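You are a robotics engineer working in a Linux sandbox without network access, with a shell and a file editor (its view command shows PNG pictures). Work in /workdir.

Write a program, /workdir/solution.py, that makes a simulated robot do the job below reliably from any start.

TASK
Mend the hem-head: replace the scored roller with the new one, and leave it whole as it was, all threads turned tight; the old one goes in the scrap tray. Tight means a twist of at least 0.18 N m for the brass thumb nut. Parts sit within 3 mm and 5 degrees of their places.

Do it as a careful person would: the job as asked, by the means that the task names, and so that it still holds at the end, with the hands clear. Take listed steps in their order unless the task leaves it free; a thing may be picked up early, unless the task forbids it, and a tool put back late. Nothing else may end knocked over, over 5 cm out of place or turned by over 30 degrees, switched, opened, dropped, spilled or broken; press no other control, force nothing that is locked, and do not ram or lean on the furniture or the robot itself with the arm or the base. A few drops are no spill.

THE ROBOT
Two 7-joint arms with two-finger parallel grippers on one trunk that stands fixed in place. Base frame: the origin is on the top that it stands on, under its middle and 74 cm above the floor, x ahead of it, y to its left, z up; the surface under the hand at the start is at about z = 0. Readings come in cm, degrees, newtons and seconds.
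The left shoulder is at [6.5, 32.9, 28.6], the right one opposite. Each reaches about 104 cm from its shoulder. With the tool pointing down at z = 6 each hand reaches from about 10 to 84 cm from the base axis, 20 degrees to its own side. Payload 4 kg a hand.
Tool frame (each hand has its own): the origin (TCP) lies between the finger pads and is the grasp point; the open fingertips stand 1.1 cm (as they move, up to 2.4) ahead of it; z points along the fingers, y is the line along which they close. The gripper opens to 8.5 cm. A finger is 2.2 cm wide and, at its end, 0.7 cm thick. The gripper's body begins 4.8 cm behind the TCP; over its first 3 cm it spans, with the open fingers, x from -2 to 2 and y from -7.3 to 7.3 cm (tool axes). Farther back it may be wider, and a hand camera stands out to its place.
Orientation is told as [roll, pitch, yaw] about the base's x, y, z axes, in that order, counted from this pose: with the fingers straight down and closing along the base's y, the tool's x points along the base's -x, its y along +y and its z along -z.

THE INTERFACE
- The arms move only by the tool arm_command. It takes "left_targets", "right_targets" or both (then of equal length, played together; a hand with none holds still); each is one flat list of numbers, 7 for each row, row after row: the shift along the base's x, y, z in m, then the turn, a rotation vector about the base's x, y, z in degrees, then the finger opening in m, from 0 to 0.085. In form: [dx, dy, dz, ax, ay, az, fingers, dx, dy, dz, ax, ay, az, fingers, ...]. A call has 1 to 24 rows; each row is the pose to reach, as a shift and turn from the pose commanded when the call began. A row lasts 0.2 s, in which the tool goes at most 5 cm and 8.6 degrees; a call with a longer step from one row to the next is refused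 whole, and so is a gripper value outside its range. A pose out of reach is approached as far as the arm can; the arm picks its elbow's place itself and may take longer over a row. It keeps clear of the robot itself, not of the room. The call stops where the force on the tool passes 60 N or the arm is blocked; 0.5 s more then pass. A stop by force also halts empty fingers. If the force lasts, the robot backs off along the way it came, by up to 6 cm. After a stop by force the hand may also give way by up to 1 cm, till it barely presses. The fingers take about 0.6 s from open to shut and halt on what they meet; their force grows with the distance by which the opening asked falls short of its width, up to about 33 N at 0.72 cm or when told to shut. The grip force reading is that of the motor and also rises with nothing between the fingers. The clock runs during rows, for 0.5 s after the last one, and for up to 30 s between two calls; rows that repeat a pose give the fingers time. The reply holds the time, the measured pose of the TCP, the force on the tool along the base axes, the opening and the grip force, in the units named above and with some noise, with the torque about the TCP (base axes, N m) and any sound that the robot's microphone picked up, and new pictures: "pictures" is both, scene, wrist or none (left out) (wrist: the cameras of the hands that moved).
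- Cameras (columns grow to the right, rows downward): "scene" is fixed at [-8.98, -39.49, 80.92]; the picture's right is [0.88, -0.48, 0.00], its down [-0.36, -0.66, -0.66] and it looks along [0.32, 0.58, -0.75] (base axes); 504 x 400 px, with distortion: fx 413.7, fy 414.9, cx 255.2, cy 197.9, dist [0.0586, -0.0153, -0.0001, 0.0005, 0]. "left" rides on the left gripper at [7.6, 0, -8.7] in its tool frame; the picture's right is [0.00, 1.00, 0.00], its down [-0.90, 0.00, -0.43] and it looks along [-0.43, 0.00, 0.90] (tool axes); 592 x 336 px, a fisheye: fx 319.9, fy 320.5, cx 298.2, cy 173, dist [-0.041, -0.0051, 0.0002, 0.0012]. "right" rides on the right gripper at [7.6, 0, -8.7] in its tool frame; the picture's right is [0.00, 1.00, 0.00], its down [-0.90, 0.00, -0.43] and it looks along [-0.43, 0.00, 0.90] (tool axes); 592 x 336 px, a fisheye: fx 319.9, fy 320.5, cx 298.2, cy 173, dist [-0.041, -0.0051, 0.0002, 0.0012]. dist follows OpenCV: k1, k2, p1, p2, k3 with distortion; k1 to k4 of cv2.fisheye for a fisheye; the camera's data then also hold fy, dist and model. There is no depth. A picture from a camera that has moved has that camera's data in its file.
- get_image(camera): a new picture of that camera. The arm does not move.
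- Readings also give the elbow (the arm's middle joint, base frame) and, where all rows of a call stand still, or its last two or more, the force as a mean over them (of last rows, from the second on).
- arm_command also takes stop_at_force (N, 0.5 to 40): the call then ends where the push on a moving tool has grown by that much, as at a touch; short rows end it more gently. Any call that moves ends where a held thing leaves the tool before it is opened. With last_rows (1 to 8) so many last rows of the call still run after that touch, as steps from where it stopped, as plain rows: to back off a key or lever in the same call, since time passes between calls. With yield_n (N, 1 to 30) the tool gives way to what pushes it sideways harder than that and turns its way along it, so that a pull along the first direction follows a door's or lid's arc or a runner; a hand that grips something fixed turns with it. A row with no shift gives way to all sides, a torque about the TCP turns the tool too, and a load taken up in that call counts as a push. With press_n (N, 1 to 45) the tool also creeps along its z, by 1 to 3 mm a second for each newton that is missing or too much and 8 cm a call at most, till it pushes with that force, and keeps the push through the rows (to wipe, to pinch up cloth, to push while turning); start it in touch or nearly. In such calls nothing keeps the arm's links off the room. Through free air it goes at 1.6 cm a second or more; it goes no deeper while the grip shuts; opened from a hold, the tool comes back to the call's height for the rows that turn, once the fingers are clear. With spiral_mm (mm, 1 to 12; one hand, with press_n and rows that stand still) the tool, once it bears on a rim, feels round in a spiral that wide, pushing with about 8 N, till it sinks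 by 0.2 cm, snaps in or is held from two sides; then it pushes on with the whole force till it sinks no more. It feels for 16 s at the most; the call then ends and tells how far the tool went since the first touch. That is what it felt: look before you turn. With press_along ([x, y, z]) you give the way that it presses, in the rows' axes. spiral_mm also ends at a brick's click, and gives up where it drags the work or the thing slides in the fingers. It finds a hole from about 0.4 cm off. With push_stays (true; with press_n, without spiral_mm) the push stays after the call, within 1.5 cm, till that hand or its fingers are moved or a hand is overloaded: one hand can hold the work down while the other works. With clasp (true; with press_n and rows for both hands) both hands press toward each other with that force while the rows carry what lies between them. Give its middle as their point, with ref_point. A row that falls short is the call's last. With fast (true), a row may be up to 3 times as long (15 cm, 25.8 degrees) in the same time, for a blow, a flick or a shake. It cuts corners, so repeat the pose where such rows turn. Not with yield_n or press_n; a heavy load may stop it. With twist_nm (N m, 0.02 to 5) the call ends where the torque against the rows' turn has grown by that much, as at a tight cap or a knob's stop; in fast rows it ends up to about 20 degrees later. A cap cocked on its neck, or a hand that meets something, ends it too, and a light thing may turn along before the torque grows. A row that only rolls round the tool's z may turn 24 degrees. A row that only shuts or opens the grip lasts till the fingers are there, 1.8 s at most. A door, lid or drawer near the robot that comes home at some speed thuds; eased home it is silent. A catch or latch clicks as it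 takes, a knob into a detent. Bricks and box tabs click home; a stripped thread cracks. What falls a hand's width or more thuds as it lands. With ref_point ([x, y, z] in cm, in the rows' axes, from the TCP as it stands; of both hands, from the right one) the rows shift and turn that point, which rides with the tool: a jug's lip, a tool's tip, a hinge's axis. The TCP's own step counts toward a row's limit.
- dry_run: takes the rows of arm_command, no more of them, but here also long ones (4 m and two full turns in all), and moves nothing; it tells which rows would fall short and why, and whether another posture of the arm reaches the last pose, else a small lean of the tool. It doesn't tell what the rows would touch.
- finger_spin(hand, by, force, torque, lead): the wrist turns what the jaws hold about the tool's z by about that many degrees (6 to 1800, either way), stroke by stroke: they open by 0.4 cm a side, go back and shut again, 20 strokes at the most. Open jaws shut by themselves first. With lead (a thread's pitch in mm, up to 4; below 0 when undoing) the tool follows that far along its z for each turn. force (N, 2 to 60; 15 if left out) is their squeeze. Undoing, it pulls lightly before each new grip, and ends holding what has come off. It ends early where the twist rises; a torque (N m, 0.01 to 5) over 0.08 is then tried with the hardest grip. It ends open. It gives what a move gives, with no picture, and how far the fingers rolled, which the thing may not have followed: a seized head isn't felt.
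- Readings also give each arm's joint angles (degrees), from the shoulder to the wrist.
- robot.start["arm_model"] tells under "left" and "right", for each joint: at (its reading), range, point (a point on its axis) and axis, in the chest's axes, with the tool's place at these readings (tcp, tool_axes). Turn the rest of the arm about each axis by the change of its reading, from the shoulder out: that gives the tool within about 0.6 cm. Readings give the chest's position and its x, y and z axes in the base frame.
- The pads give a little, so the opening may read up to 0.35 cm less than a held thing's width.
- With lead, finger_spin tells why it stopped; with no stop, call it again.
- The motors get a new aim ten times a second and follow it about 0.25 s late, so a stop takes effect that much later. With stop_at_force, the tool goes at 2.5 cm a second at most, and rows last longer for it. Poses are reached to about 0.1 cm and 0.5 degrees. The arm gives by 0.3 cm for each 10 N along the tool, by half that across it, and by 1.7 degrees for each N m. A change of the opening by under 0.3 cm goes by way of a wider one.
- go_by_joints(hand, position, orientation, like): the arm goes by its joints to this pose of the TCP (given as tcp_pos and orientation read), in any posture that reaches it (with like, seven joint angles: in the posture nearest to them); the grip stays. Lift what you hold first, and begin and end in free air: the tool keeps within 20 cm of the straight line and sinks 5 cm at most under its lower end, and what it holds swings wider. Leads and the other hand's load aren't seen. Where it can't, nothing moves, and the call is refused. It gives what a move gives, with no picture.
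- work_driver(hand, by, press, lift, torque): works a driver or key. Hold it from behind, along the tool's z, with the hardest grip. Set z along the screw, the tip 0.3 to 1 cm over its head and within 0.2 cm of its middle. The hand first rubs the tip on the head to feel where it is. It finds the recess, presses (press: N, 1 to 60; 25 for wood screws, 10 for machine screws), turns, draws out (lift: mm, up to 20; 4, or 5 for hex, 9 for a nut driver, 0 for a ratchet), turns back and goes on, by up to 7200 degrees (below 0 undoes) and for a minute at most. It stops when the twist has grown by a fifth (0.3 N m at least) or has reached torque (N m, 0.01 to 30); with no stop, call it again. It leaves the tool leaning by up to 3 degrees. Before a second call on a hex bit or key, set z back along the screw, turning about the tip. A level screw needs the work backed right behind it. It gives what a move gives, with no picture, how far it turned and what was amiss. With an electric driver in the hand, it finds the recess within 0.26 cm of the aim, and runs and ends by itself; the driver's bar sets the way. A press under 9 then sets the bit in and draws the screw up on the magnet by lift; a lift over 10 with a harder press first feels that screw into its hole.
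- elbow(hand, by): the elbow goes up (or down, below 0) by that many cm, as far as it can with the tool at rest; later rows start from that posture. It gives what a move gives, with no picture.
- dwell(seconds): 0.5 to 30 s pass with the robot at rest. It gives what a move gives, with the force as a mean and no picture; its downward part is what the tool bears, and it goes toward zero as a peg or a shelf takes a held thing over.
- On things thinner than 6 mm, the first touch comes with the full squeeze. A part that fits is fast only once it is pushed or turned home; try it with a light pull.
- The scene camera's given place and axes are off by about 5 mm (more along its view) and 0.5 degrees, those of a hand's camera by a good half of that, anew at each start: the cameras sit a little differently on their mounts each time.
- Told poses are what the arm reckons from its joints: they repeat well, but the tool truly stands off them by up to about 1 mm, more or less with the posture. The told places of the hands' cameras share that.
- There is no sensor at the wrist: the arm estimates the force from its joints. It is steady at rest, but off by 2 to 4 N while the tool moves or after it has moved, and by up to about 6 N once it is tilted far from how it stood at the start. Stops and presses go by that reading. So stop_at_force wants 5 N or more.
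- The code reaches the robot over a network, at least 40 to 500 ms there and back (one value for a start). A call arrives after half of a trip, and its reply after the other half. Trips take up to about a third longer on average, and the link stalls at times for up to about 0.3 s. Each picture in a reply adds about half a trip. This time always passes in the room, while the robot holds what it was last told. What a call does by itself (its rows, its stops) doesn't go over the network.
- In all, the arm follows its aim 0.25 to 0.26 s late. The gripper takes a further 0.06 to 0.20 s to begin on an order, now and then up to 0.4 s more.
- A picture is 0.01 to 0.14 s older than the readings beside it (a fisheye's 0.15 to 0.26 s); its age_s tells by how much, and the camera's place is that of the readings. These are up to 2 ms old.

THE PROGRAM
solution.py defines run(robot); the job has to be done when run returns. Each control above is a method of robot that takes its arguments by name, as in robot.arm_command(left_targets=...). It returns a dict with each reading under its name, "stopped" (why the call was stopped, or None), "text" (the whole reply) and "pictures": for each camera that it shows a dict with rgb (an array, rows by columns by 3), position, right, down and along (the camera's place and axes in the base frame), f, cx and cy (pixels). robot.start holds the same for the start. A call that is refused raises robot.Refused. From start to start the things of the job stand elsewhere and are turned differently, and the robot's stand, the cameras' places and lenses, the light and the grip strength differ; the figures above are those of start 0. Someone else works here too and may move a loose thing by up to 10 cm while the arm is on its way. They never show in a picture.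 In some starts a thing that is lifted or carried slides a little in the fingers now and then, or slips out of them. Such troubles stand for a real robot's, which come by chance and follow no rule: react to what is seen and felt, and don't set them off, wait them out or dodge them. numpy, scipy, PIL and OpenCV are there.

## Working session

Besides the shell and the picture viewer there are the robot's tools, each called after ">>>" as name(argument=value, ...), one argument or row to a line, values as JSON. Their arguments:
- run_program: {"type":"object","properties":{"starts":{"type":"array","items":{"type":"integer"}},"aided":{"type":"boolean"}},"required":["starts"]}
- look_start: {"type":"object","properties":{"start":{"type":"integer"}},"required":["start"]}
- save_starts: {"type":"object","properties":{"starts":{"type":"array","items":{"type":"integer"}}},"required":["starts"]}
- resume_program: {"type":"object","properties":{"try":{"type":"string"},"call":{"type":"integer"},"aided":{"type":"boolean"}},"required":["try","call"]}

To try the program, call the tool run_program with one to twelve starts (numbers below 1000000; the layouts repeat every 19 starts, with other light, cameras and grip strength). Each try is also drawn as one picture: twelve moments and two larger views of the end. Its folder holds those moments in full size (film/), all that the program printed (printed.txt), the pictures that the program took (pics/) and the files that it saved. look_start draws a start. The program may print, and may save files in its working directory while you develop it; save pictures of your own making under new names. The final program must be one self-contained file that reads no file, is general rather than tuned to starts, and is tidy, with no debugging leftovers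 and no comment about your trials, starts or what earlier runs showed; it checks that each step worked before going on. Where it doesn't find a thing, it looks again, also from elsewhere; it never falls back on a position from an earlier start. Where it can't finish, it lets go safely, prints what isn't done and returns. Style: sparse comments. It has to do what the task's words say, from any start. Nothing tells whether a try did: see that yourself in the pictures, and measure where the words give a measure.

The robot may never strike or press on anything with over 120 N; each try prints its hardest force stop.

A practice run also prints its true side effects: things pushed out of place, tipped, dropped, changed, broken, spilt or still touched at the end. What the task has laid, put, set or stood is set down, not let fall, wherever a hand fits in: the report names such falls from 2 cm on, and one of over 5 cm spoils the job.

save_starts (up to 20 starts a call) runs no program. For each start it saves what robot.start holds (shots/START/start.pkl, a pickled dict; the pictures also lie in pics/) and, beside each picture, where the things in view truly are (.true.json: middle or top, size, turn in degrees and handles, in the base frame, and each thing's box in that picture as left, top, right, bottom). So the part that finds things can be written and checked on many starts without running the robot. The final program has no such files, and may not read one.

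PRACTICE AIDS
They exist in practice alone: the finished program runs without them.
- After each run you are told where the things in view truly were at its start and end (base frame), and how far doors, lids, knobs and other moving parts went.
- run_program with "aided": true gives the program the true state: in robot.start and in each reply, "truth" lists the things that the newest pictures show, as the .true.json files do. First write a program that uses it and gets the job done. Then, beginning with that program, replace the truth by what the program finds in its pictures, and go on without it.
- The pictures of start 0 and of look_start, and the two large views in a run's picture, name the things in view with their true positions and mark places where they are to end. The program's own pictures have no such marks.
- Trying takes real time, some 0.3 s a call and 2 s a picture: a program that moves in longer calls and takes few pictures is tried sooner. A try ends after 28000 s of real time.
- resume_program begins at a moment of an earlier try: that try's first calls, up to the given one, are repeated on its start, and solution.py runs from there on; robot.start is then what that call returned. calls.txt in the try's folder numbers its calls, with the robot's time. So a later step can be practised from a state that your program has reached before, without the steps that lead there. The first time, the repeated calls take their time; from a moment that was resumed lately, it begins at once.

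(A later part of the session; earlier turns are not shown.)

View /workdir/m0.png

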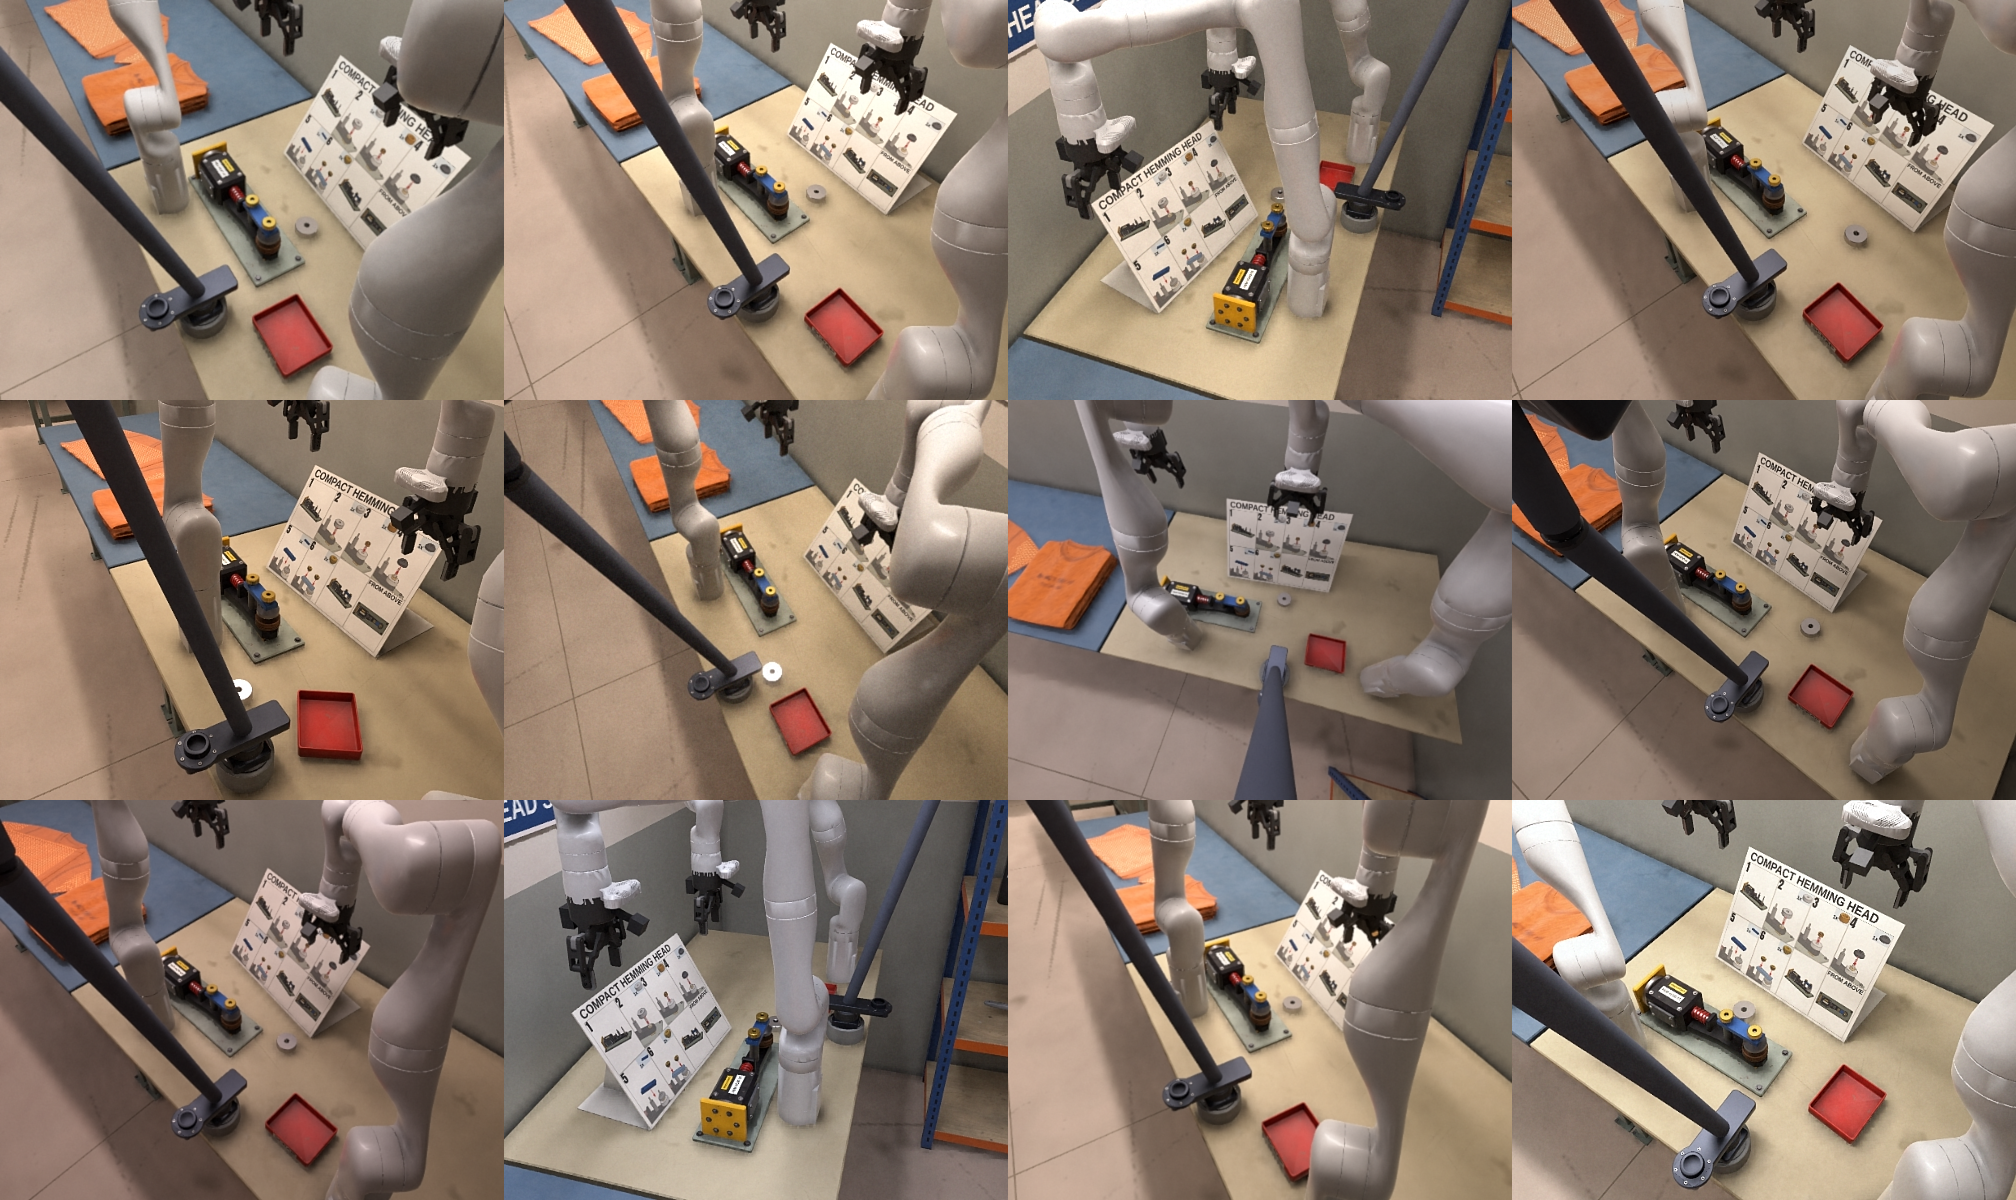

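View /workdir/m1.png

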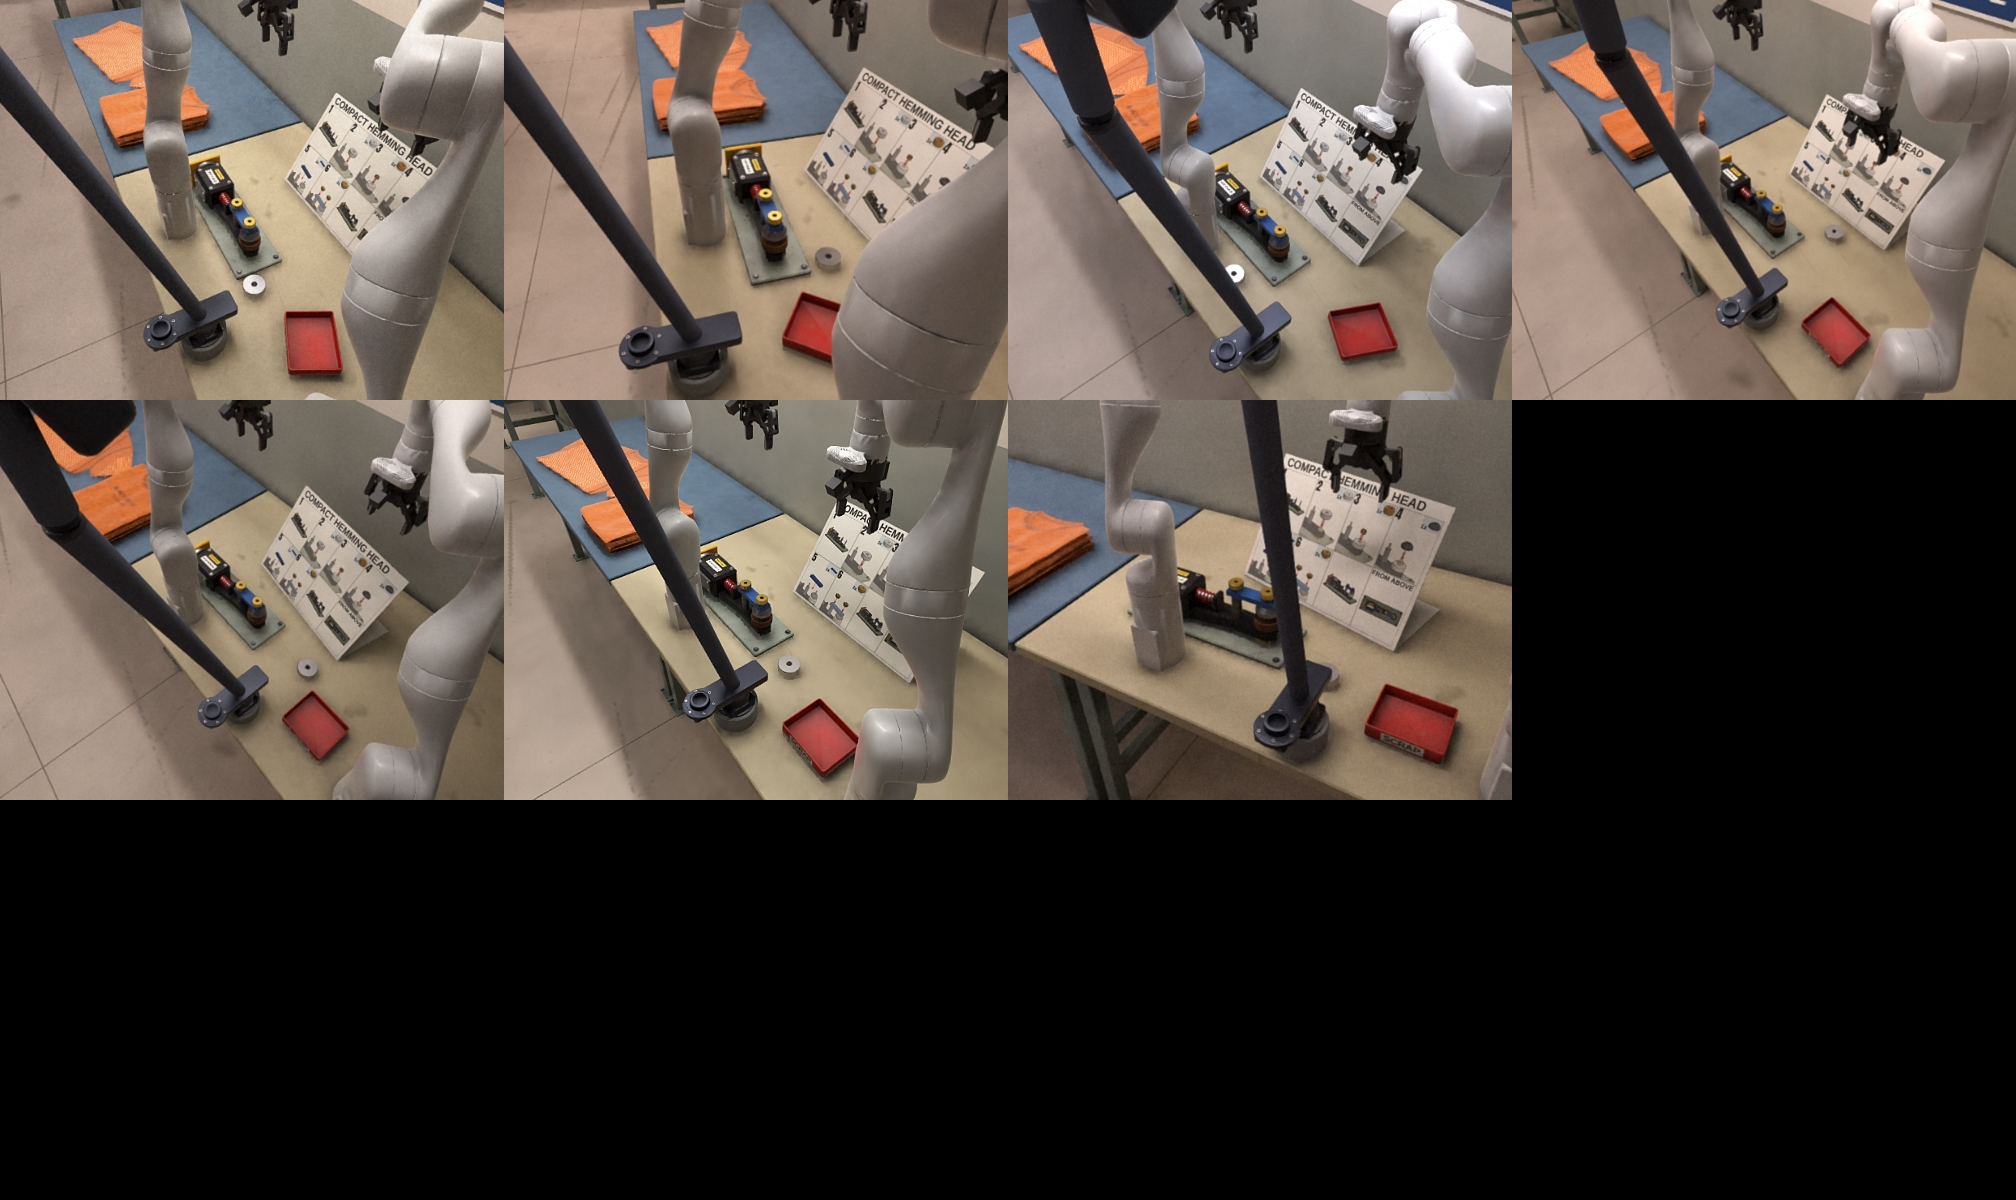

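```bash
mkdir -p /workdir/dev; cd /workdir; cat > dev/base0.py <<'EOF'
import numpy as np, pickle
from scipy.spatial.transform import Rotation as Rot
R0=np.diag([-1.,1,-1])
def ori(r=0,p=0,y=0): return Rot.from_euler('xyz',[r,p,y],degrees=True)
class Arm:
    def __init__(s,robot,hand):
        s.r=robot;s.h=hand;s.g=min(8.5,robot.start[hand+'_grip_width']);s.take(robot.start)
    def take(s,o):
        s.o=o;s.p=np.array(o[s.h+'_tcp_pos']);s.R=ori(*o[s.h+'_orientation']);return o
    def go(s,p=None,R=None,g=None,step=4.5,pics='none',hold=0,**kw):
        p=s.p if p is None else np.array(p,float);R=s.R if R is None else R
        if g is not None:s.g=g
        while True:
            d=p-s.p;v=(R*s.R.inv()).as_rotvec(degrees=True)
            n=int(max(1,np.ceil(np.linalg.norm(d)/step),np.ceil(np.linalg.norm(v)/8)))
            rows=[[*(d*k/n/100),*(v*k/n),s.g/100] for k in range(1,min(n,24-hold)+1)]
            rows+=[rows[-1]]*hold
            last=n<=24-hold
            o=s.take(s.r.arm_command(**{s.h+'_targets':[float(x) for r in rows for x in r]},pictures=pics if last else 'none',**kw))
            if last or o['stopped']: return o
EOF
cat dev/base0.py > solution.py; cat >> solution.py <<'EOF'
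def run(robot):
    a=Arm(robot,'right')
    def look(p,R):
        o=a.go(p,R,pics='wrist'); print(p,o['text'][:1500]); print()
    a.go([28,0,38],ori())
    look([35,2,24],ori(0,-40,0))
    look([35,12,24],ori(0,-40,0))
    look([35,21,24],ori(0,-40,0))
    look([35,21,14],ori(0,-30,0))
    look([35,12,13],ori(0,-30,0))
    look([35,2,13],ori(0,-30,0))
    a.go([28,0,30],ori())
    look([17,9.6,30],ori())
    look([19,9.6,18],ori())
    look([19,6,16],ori())
    look([19,6,16],ori(0,0,90))
    a.go([19,-2,18],ori(0,0,90))
    look([19,-2,11],ori(0,-30,90))
    a.go([22,0,25],ori(0,0,90))
    look([19,9.6,20],ori(0,0,180))
    print(a.o.keys())
    print(robot.dry_run(right_targets=[0,.24,-0.08,0,0,0,.08, -.14,.08,-.19,0,0,0,.08]))
EOF
```

```text
(no output)
```

>>> run_program(
  starts=[0],
  aided=true,
)

```text
start 0: the program ran to its end; ended at 26 s after 17 calls; force stops 0; side effects: none; picture: runs/002_start0/film.png
truly, at the start (base frame, cm): new roller middle [30.9, 8.0, 1.0], turned -179.0 degrees; bevelled pre-hem roller middle [19.0, 6.0, 9.0], turned -90.0 degrees; blue bearing bridge middle [19.0, 9.6, 10.6], turned -90.0 degrees; brass thumb nut middle [19.0, 6.0, 12.1], turned -90.0 degrees; brass thumb nut middle [19.0, 13.2, 12.1], turned -90.0 degrees; scored roller middle [19.0, 6.0, 5.9], turned -90.0 degrees; scrap tray top [13.3, -12.7, 0.4], turned -91.0 degrees; leaflet middle [49.3, 12.5, 13.3], turned -92.0 degrees; scrap tray middle [13.3, -12.7, 1.4], turned -91.0 degrees
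truly, at the end (base frame, cm): new roller middle [30.9, 8.0, 1.0], turned -179.0 degrees; bevelled pre-hem roller middle [19.0, 6.0, 9.0], turned -90.0 degrees; blue bearing bridge middle [19.0, 9.6, 10.6], turned -90.0 degrees; brass thumb nut middle [19.0, 6.0, 12.1], turned -90.0 degrees; brass thumb nut middle [19.0, 13.2, 12.1], turned -90.0 degrees; scored roller middle [19.0, 6.0, 5.9], turned -90.0 degrees; scrap tray top [13.3, -12.7, 0.4], turned -91.0 degrees; scrap tray middle [13.3, -12.7, 1.4], turned -91.0 degrees; leaflet middle [49.3, 12.5, 13.3], turned -92.0 degrees
ght_joint angles: [31.5, 77.3, -121.3, 99.9, 70.1, 117.5, 175.4]
right_elbow: [41.7, -12.9, 38.29]
right hand out of reach, approached as far as the arm can: row 7 (row 7: joint 6, 7 at its end (1 is at the shoulder); short by 0.9 cm and 7.0 degrees)
right joints allow a turn about the tool's z of: [360.0, 0.0]
chest position: [-0.01, 0.0, 28.57]
chest axes: [[1.0, 0.0, 0.0], [0.0, 1.0, 0.0], [0.0, 0.0, 1.0]]

dict_keys(['stopped', 'text', 'time_s', 'left_tcp_pos', 'left_orientation', 'left_ft_force', 'left_wrist_torque', 'left_grip_width', 'left_grip_force', 'left_joint angles', 'left_elbow', 'right_tcp_pos', 'right_orientation', 'right_ft_force', 'right_wrist_torque', 'right_grip_width', 'right_grip_force', 'right_joint angles', 'right_elbow', 'right hand out of reach, approached as far as the arm can', "right joints allow a turn about the tool's z of", 'chest position', 'chest axes', 'truth', 'pictures'])
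{'stopped': None, 'text': 'right hand would fall short: row 1, 2 (row 1: joint 6, 7 at its end (1 is at the shoulder); short by 24.3 cm and 0.0 degrees; another posture of the arm reaches the last pose)', 'right hand would fall short': 'row 1, 2 (row 1: joint 6, 7 at its end (1 is at the shoulder); short by 24.3 cm and 0.0 degrees; another posture of the arm reaches the last pose)', 'truth': [{'name': 'new roller', 'centre': [30.9, 8.0, 1.0], 'size': [5.6, 5.5, 2.0], 'yaw': -179.0, 'tilt': 0, 'foot_top_z': [0.0, 2.0]}, {'name': 'bevelled pre-hem roller', 'centre': [19.0, 6.0, 9.0], 'size': [5.0, 4.9, 1.8], 'yaw': -90.0, 'tilt': 0, 'foot_top_z': [8.1, 9.9]}, {'name': 'blue bearing bridge', 'centre': [19.0, 9.6, 10.6], 'size': [10.4, 3.0, 1.2], 'yaw': -90.0, 'tilt': 0, 'foot_top_z': [10.0, 11.2]}, {'name': 'brass thumb nut', 'centre': [19.0, 6.0, 12.1], 'size': [3.0, 3.0, 1.8], 'yaw': -90.0, 'tilt': 0, 'foot_top_z': [11.2, 13.0]}, {'name': 'brass thumb nut', 'centre': [19.0, 13.2, 12.1], 'size': [3.0, 3.0, 1.8], 'yaw': -90.0, 'tilt': 0, 'foot_top_z': [11.2, 13.0]}, {'name': 'scored roller', 'centre': [19.0, 6.0, 5.9], 'size': [5.6, 5.5, 2.0], 'yaw': -90.0, 'tilt': 0, 'foot_top_z': [4.9, 6.9]}, {'name': 'scrap tray', 'top': [13.3, -12.7, 0.4], 'size': [12.0, 10.0], 'yaw': -91.0}, {'name': 'scrap tray', 'centre': [13.3, -12.7, 1.4], 'size': [13.0, 11.0, 2.8], 'yaw': -91.0, 'tilt': 0, 'foot_top_z': [0.0, 2.8]}, {'name': 'leaflet', 'centre': [49.3, 12.5, 13.3], 'size': [42.0, 19.3, 26.5], 'yaw': -92.0, 'tilt': 0, 'foot_top_z': [0.0, 26.5]}], 'pictures': {}}
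```

```bash
cd /workdir; ls runs/002_start0 runs/002_start0/*/; cat runs/002_start0/calls.txt | cut -c1-200; grep -v -e '^left' -e chest runs/002_start0/printed.txt | cut -c1-250
cat > dev/mont.py <<'EOF'
import sys,cv2,numpy as np
# mont.py out cols scale rot files...
out,cols,sc,rot=sys.argv[1],int(sys.argv[2]),float(sys.argv[3]),int(sys.argv[4])
ims=[]
for f in sys.argv[5:]:
    i=cv2.imread(f)
    if rot:i=i[::-1,::-1].copy()
    i=cv2.resize(i,None,fx=sc,fy=sc,interpolation=cv2.INTER_CUBIC if sc>1 else cv2.INTER_AREA)
    cv2.putText(i,f.replace('runs/','').replace('pics/','')[-34:],(4,14),0,0.45,(0,255,0),1);ims.append(i)
H=max(i.shape[0] for i in ims);W=max(i.shape[1] for i in ims)
M=np.zeros((H*((len(ims)+cols-1)//cols),W*cols,3),np.uint8)
for k,i in enumerate(ims): M[k//cols*H:k//cols*H+i.shape[0],k%cols*W:k%cols*W+i.shape[1]]=i
cv2.imwrite(out,M)
EOF
python3 dev/mont.py m0.png 2 1.6 1 $(ls runs/002_start0/pics/*right.png | sed -n 2,7p); python3 dev/mont.py m1.png 2 1.6 1 $(ls runs/002_start0/pics/*right.png | sed -n 8,13p)
```

```text
runs/002_start0:
calls.txt
film
film.png
pics
printed.txt
solution.py

runs/002_start0/film/:
00_0s.png
01_0s.png
02_5s.png
03_5s.png
04_11s.png
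05_11s.png
06_18s.png
07_18s.png
08_24s.png
09_24s.png
10_26s.png
11_26s.png

runs/002_start0/pics/:
000_left.json
000_left.png
000_right.json
000_right.png
000_scene.json
000_scene.png
002_right.json
002_right.png
003_right.json
003_right.png
004_right.json
004_right.png
006_right.json
006_right.png
007_right.json
007_right.png
008_right.json
008_right.png
011_right.json
011_right.png
012_right.json
012_right.png
013_right.json
013_right.png
014_right.json
014_right.png
017_right.json
017_right.png
020_right.json
020_right.png
1 1.2 s arm_command
2 2.8 s arm_command
3 4.0 s arm_command
4 5.4 s arm_command
5 6.6 s arm_command
6 7.8 s arm_command
7 9.0 s arm_command
8 11.0 s arm_command
9 12.5 s arm_command
10 13.7 s arm_command
11 14.5 s arm_command
12 17.5 s arm_command
13 18.5 s arm_command
14 20.8 s arm_command
15 23.8 s arm_command
16 25.9 s arm_command
17 26.0 s dry_run
[35, 2, 24] time_s: 2.8
right_tcp_pos: [35.02, 1.94, 23.94]
right_orientation: [0.1, -39.8, 0.1]
right_ft_force: [0.2, -0.3, 0.6]
right_wrist_torque: [-0.02, -0.01, 0.08]
right_grip_width: 8.51
right_grip_force: 0.0
right_joint angles: [85.2, 17.5, 12.9, 114.6, 49.5, 47.3, 72.3]
right_elbow: [7.6, -20.32, 68.69]
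right joints allow a turn about the tool's z of: [310.0, -110.0]

[35, 12, 24] time_s: 4.0
right_tcp_pos: [35.01, 11.99, 24.05]
right_orientation: [-0.3, -40.2, 0.2]
right_ft_force: [-0.1, 0.9, 0.7]
right_wrist_torque: [-0.05, -0.05, -0.1]
right_grip_width: 8.51
right_grip_force: 0.1
right_joint angles: [84.8, 28.5, 9.3, 96.2, 44.1, 54.6, 77.0]
right_elbow: [8.39, -12.9, 65.5]
right joints allow a turn about the tool's z of: [230.0, -110.0]

[35, 21, 24] time_s: 5.4
right_tcp_pos: [35.02, 20.96, 24.03]
right_orientation: [0.1, -39.9, -0.2]
right_ft_force: [-0.2, -0.2, 0.2]
right_wrist_torque: [0.11, -0.17, -0.1]
right_grip_width: 8.51
right_grip_force: 0.2
right_joint angles: [84.8, 38.8, 8.1, 76.9, 39.2, 62.1, 82.9]
right_elbow: [9.01, -6.7, 61.29]
right joints allow a turn about the tool's z of: [190.0, -100.0]

[35, 21, 14] time_s: 6.6
right_tcp_pos: [34.93, 21.05, 13.96]
right_orientation: [0.1, -30.2, -0.1]
right_ft_force: [-0.3, -0.1, 0.2]
right_wrist_torque: [0.06, -0.2, -0.01]
right_grip_width: 8.51
right_grip_force: 0.1
right_joint angles: [78.5, 44.8, 4.6, 79.6, 33.4, 52.5, 84.5]
right_elbow: [12.4, -4.01, 58.39]
right joints allow a turn about the tool's z of: [200.0, -100.0]

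[35, 12, 13] time_s: 7.8
right_tcp_pos: [35.02, 11.97, 13.05]
right_orientation: [-0.1, -30.0, 0.1]
right_ft_force: [0.1, 0.4, 1.1]
right_wrist_torque: [-0.05, 0.0, -0.04]
right_grip_width: 8.51
right_grip_force: 0.1
right_joint angles: [77.6, 36.5, 6.8, 99.4, 38.7, 41.4, 78.8]
right_elbow: [11.91, -8.6, 62.4]
right joints allow a turn about the tool's z of: [190.0, -110.0]

[35, 2, 13] time_s: 9.0
right_tcp_pos: [35.0, 2.01, 12.94]
right_orientation: [0.0, -30.0, 0.1]
right_ft_force: [-0.3, -0.4, -0.4]
right_wrist_torque: [0.18, -0.16, -0.16]
right_grip_width: 8.51
right_grip_force: 0.2
right_joint angles: [78.4, 28.2, 13.2, 117.9, 45.7, 30.4, 73.5]
right_elbow: [10.6, -13.5, 65.61]
right joints allow a turn about the tool's z of: [230.0, -120.0]

[17, 9.6, 30] time_s: 12.5
right_tcp_pos: [16.96, 9.64, 29.93]
right_orientation: [-0.2, 0.2, 0.0]
right_ft_force: [0.7, -1.2, -0.3]
right_wrist_torque: [0.38, -0.09, -0.05]
right_grip_width: 8.51
right_grip_force: 0.1
right_joint angles: [59.7, 20.6, -22.6, 84.3, 7.9, 76.9, 97.2]
right_elbow: [13.9, -20.7, 68.0]
right joints allow a turn about the tool's z of: [290.0, -130.0]

[19, 9.6, 18] time_s: 13.7
right_tcp_pos: [19.11, 9.6, 18.02]
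right_orientation: [0.0, 0.0, -0.3]
right_ft_force: [1.7, -0.5, 0.8]
right_wrist_torque: [0.3, 0.15, 0.03]
right_grip_width: 8.51
right_grip_force: 0.1
right_joint angles: [59.4, 27.5, -19.3, 97.2, 10.5, 57.0, 97.3]
right_elbow: [16.3, -16.69, 65.99]
right joints allow a turn about the tool's z of: [320.0, -130.0]

[19, 6, 16] time_s: 14.5
right_tcp_pos: [18.94, 5.97, 15.98]
right_orientation: [0.2, -0.1, -0.2]
right_ft_force: [-0.3, -0.5, 0.6]
right_wrist_torque: [0.24, -0.16, 0.06]
right_grip_width: 8.51
right_grip_force: 0.0
right_joint angles: [57.1, 25.2, -19.7, 105.9, 10.7, 50.5, 97.9]
right_elbow: [16.12, -18.39, 66.73]
right joints allow a turn about the tool's z of: [320.0, -130.0]

[19, 6, 16] time_s: 17.5
right_tcp_pos: [18.98, 6.02, 16.03]
right_orientation: [0.0, -0.2, 90.2]
right_ft_force: [0.3, 0.4, 0.4]
right_wrist_torque: [0.0, -0.01, -0.01]
right_grip_width: 8.51
right_grip_force: 0.0
right_joint angles: [38.2, 32.5, -48.9, 105.0, 29.3, 55.7, 170.5]
right_elbow: [23.88, -19.9, 64.3]
right joints allow a turn about the tool's z of: [360.0, -40.0]

[19, -2, 11] time_s: 20.8
right_tcp_pos: [19.02, -2.0, 11.66]
right_orientation: [-0.1, -26.9, 90.1]
right_ft_force: [1.5, -0.7, 0.1]
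right_wrist_torque: [0.18, 0.03, 0.09]
right_grip_width: 8.51
right_grip_force: 0.0
right_joint angles: [30.2, 18.1, -26.9, 145.0, 63.7, -8.0, 150.8]
right_elbow: [17.39, -27.1, 68.71]
right hand out of reach, approached as far as the arm can: row 4 (row 4: joint 4 at its end (1 is at the shoulder); short by 0.7 cm and 3.0 degrees)
right joints allow a turn about the tool's z of: [360.0, -40.0]

[19, 9.6, 20] time_s: 25.9
right_tcp_pos: [20.38, 4.73, 22.44]
right_orientation: [0.0, -0.1, 135.3]
right_ft_force: [-0.1, -0.8, 0.8]
right_wrist_torque: [0.23, -0.15, -0.06]
right_grip_width: 8.51
right_grip_force: 0.0
right_joint angles: [31.5, 77.3, -121.3, 99.9, 70.1, 117.5, 175.4]
right_elbow: [41.7, -12.9, 38.29]
right hand out of reach, approached as far as the arm can: row 7 (row 7: joint 6, 7 at its end (1 is at the shoulder); short by 0.9 cm and 7.0 degrees)
right joints allow a turn about the tool's z of: [360.0, 0.0]

{'stopped': None, 'text': 'right hand would fall short: row 1, 2 (row 1: joint 6, 7 at its end (1 is at the shoulder); short by 24.3 cm and 0.0 degrees; another posture of the arm reaches the last pose)', 'right hand would fall short': 'row 1, 2 (row
```

View /workdir/m0.png

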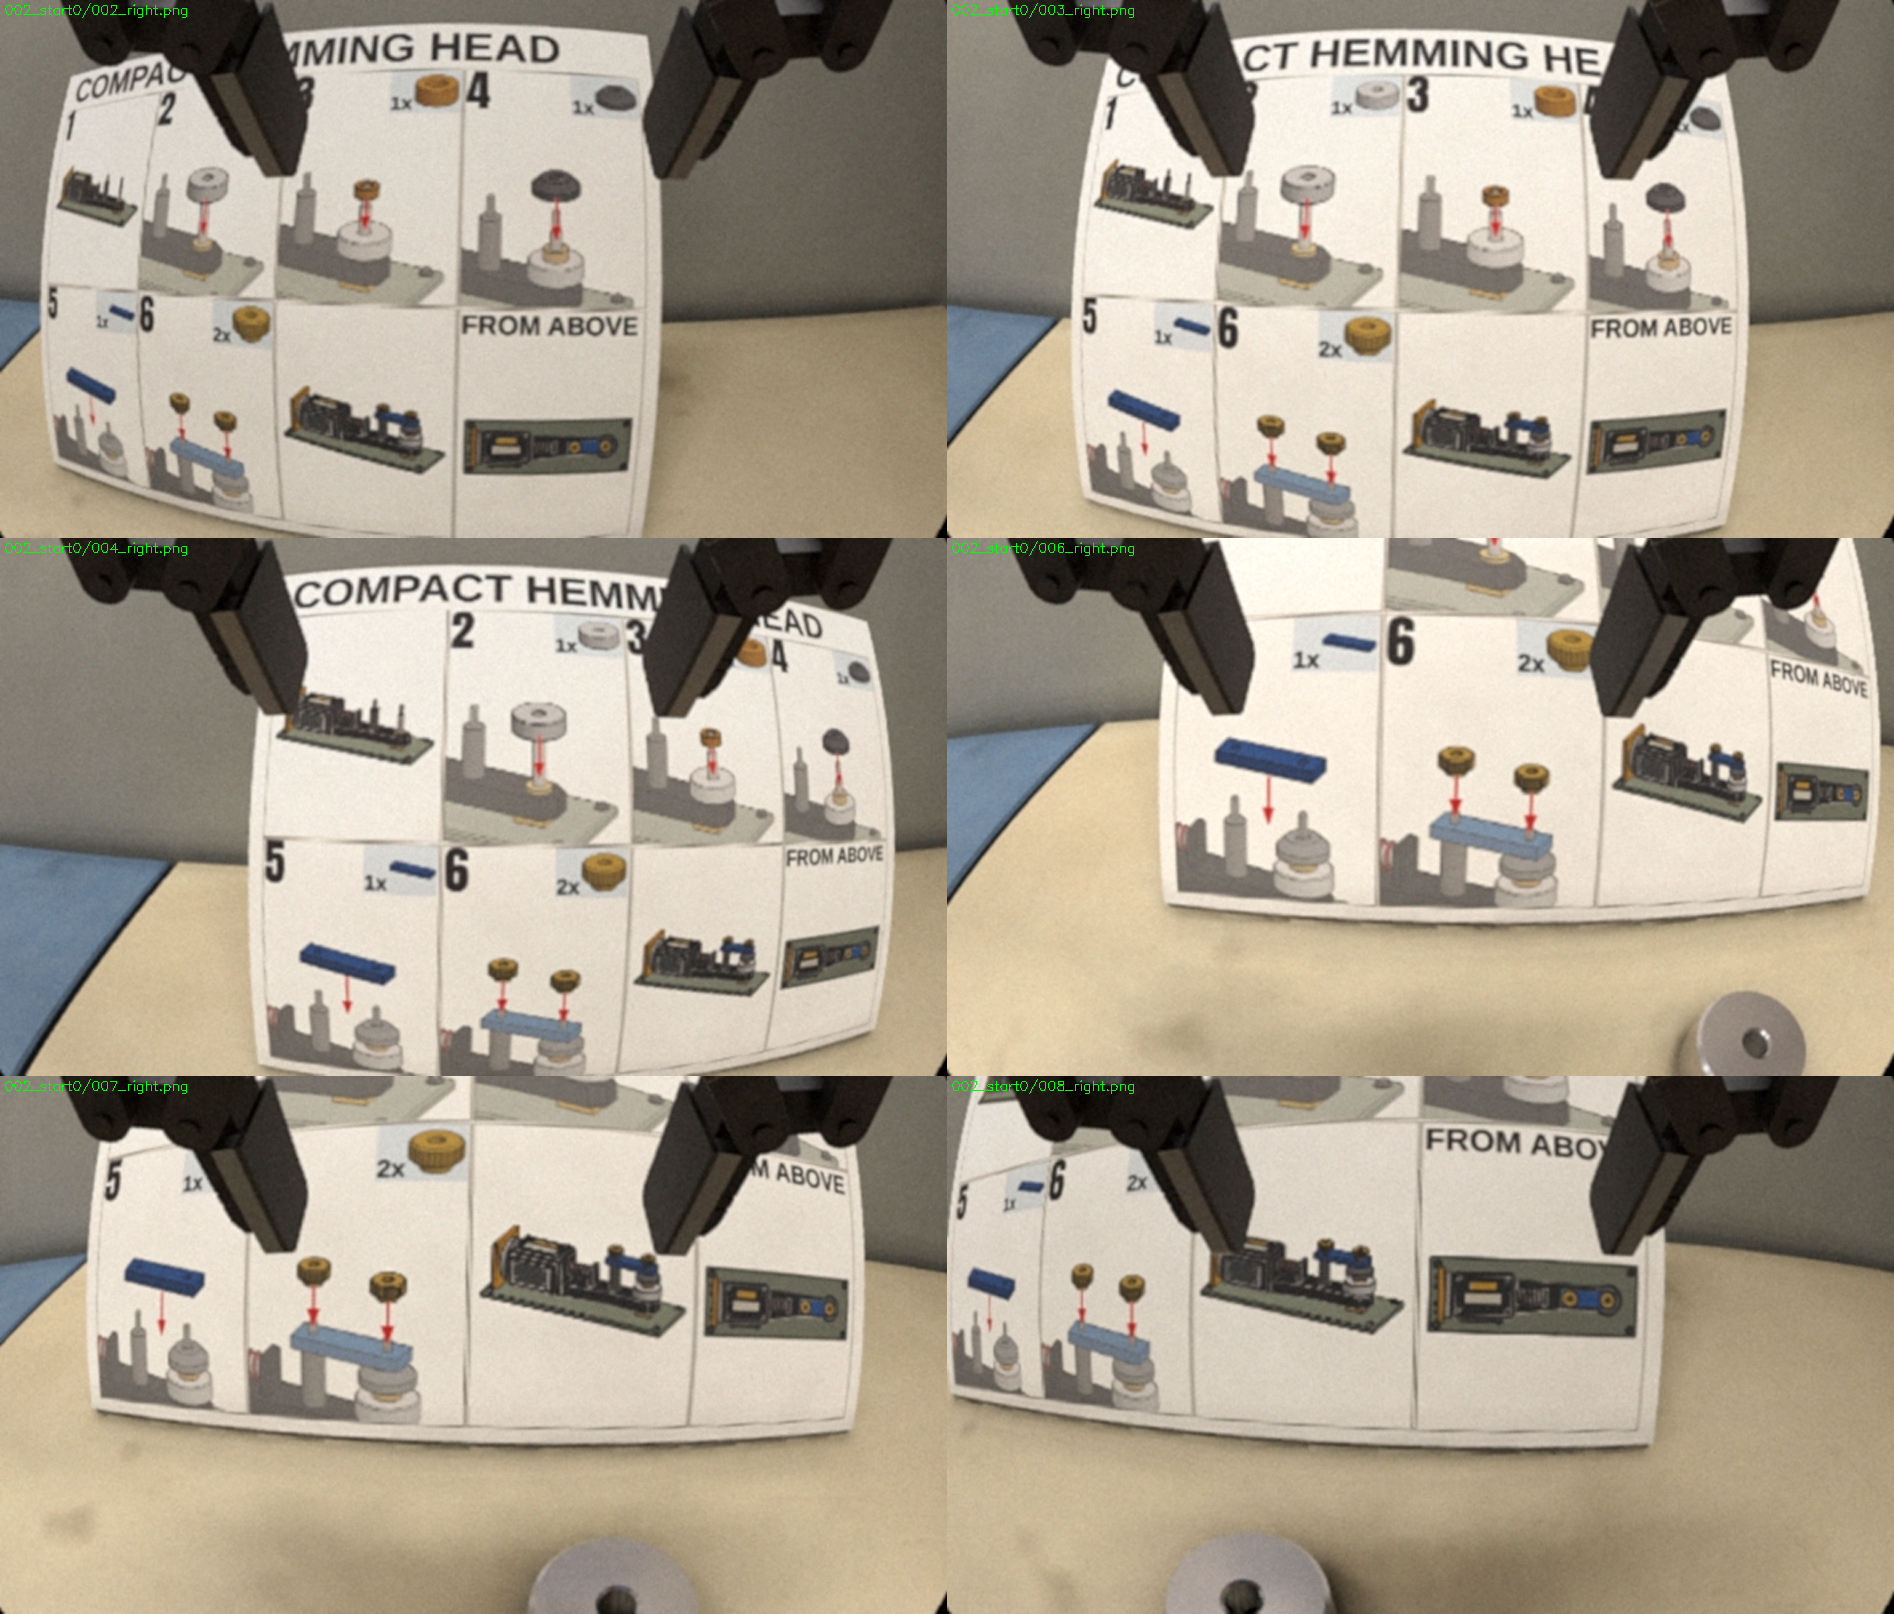

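View /workdir/m1.png

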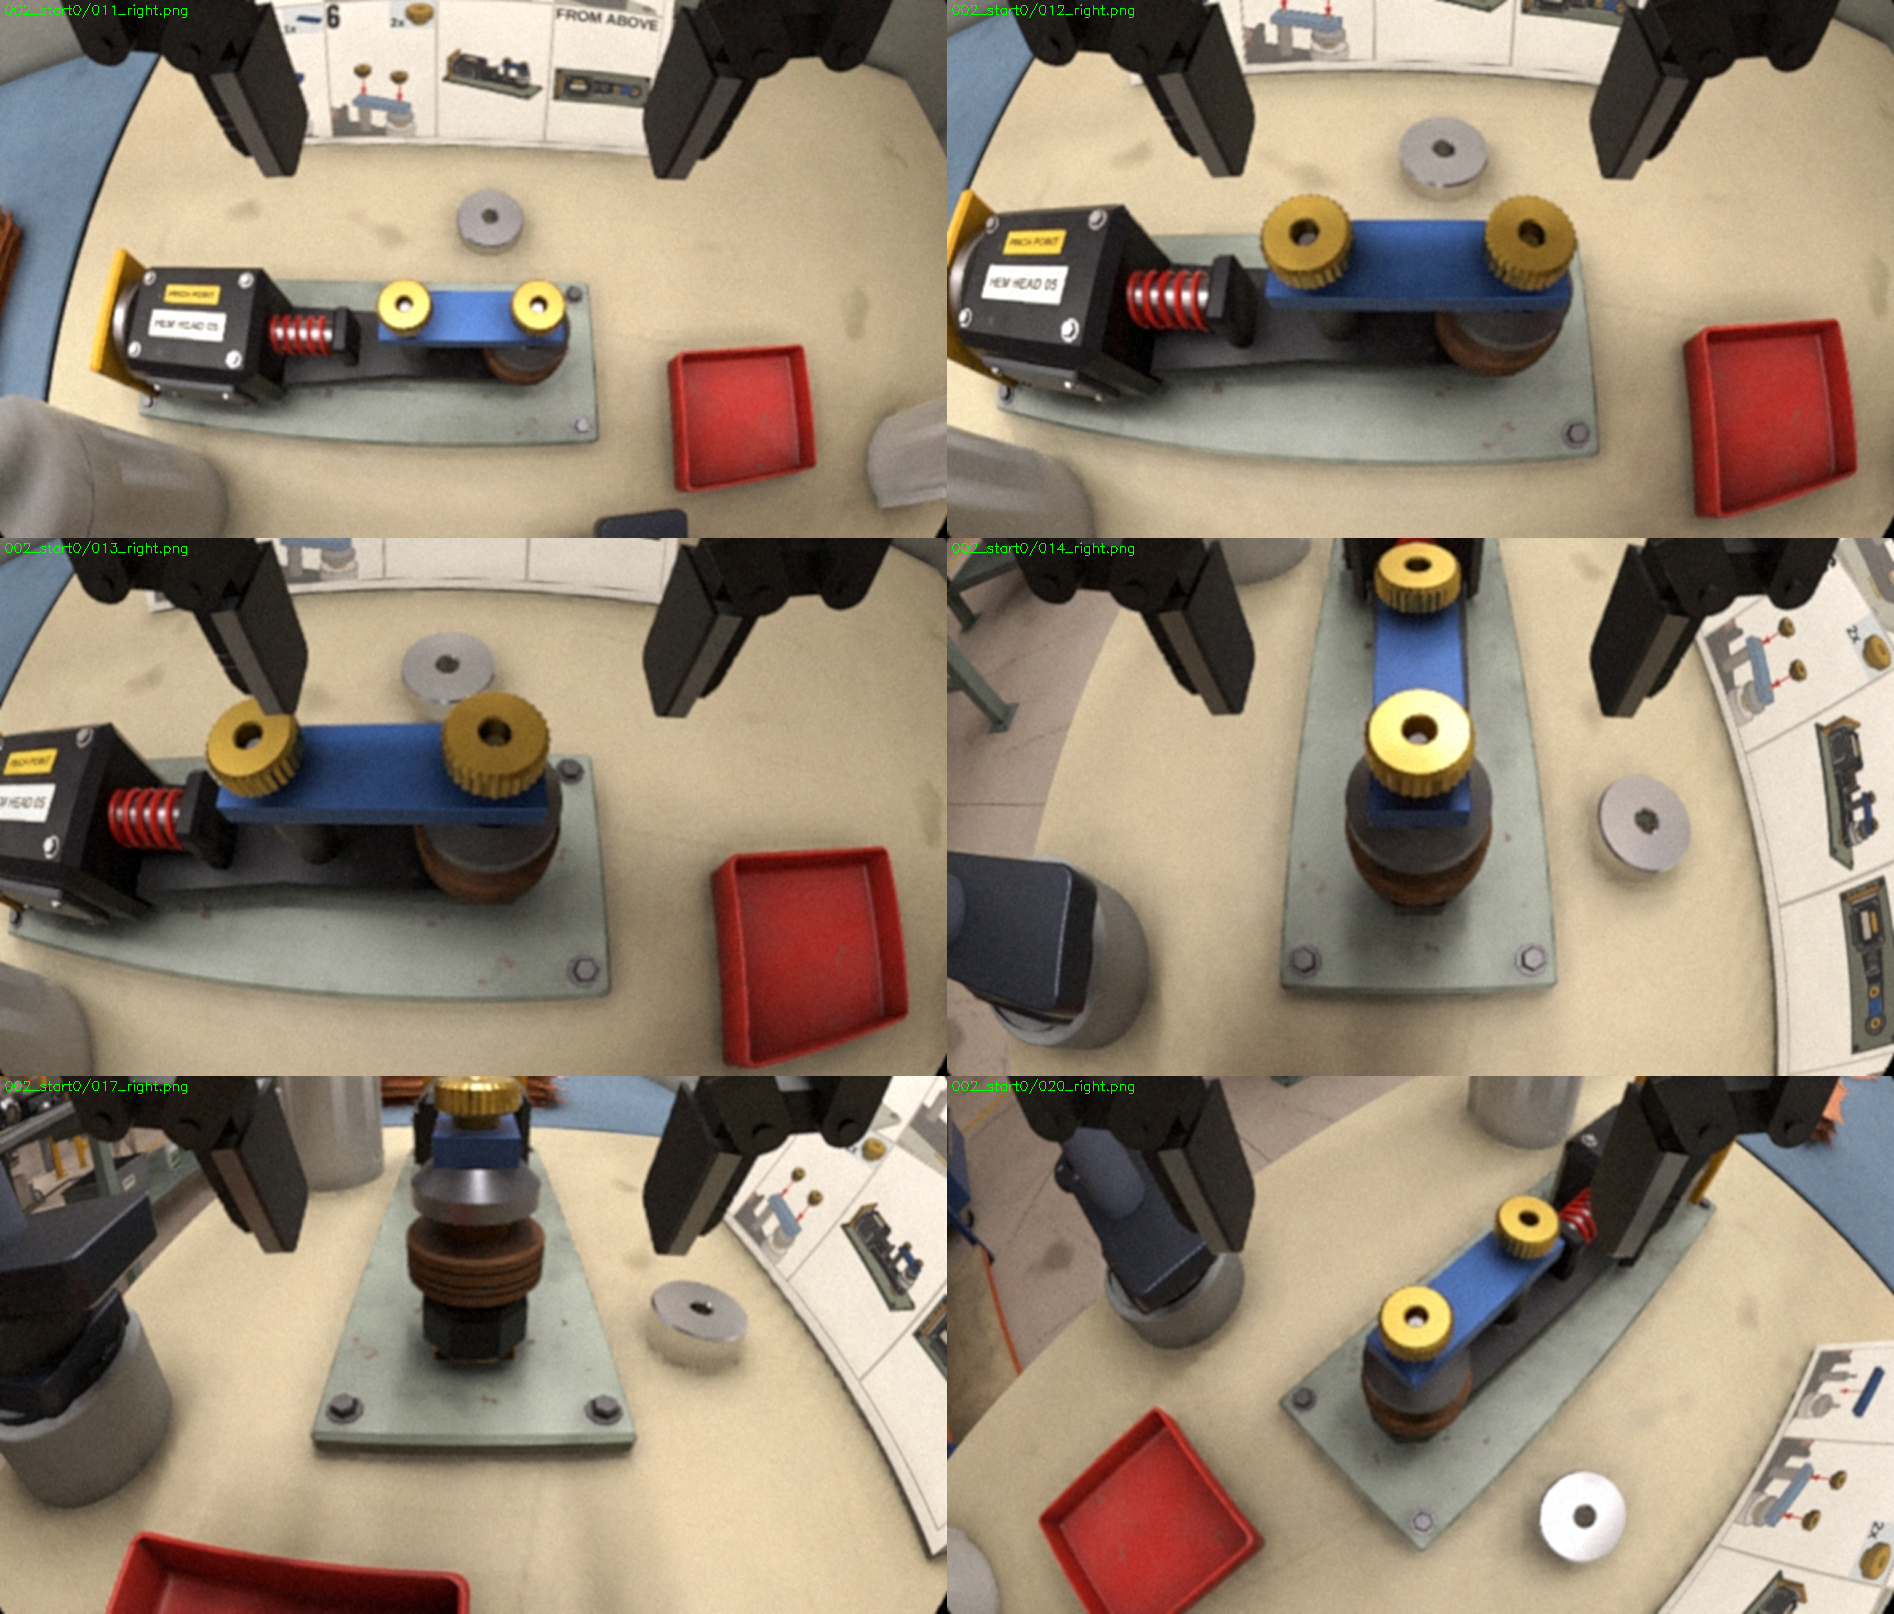

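```bash
cd /workdir; cat >> dev/base0.py <<'EOF'
def show(tag,o):
    t=[l for l in o['text'].split('\n') if not l.startswith(('left_','chest','right_elbow'))]
    print(tag,' | '.join(t).replace('right_',''))
def truth(o,*names):
    for t in o.get('truth',[]):
        if 'centre' in t and any(n in t['name'] for n in names): print('   T',t['name'],t['centre'],t['size'],t['yaw'],t['tilt'],t['foot_top_z'])
EOF
cat dev/base0.py > solution.py; cat >> solution.py <<'EOF'
def run(robot):
    a=Arm(robot,'right')
    Y=ori(0,0,-90)
    show('go',a.go([28,-12,25],Y))
    for g in (8.5,5.6,3.0,0.5):
        a.go([30,-12,3.2],Y,g=g,hold=2)
        show('touch %s'%g,a.go([30,-12,0.6],Y,step=0.15,stop_at_force=6))
        show('  dwell',robot.dwell(seconds=1))
    a.go([30,-12,20],Y,g=4.5)
    show('above',a.go([19,6,20],Y))
    for i in range(3): show(' fix',a.go([19,6,20],Y))
    show('down',a.go([19,6,13.9],Y,step=1.5))
    for i in range(2): show(' fix',a.go([19,6,13.9],Y))
    o=robot.get_image(camera='right');truth(o,'nut')
    o=a.take(robot.finger_spin(hand='right',by=-360,lead=-2,force=30));show('spin',o)
    o=robot.get_image(camera='right');truth(o,'nut')
    o=a.take(robot.finger_spin(hand='right',by=-360,lead=-2,force=30));show('spin',o)
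    o=robot.get_image(camera='right');truth(o,'nut')
    print(o.keys())
EOF
```

```text
(no output)
```

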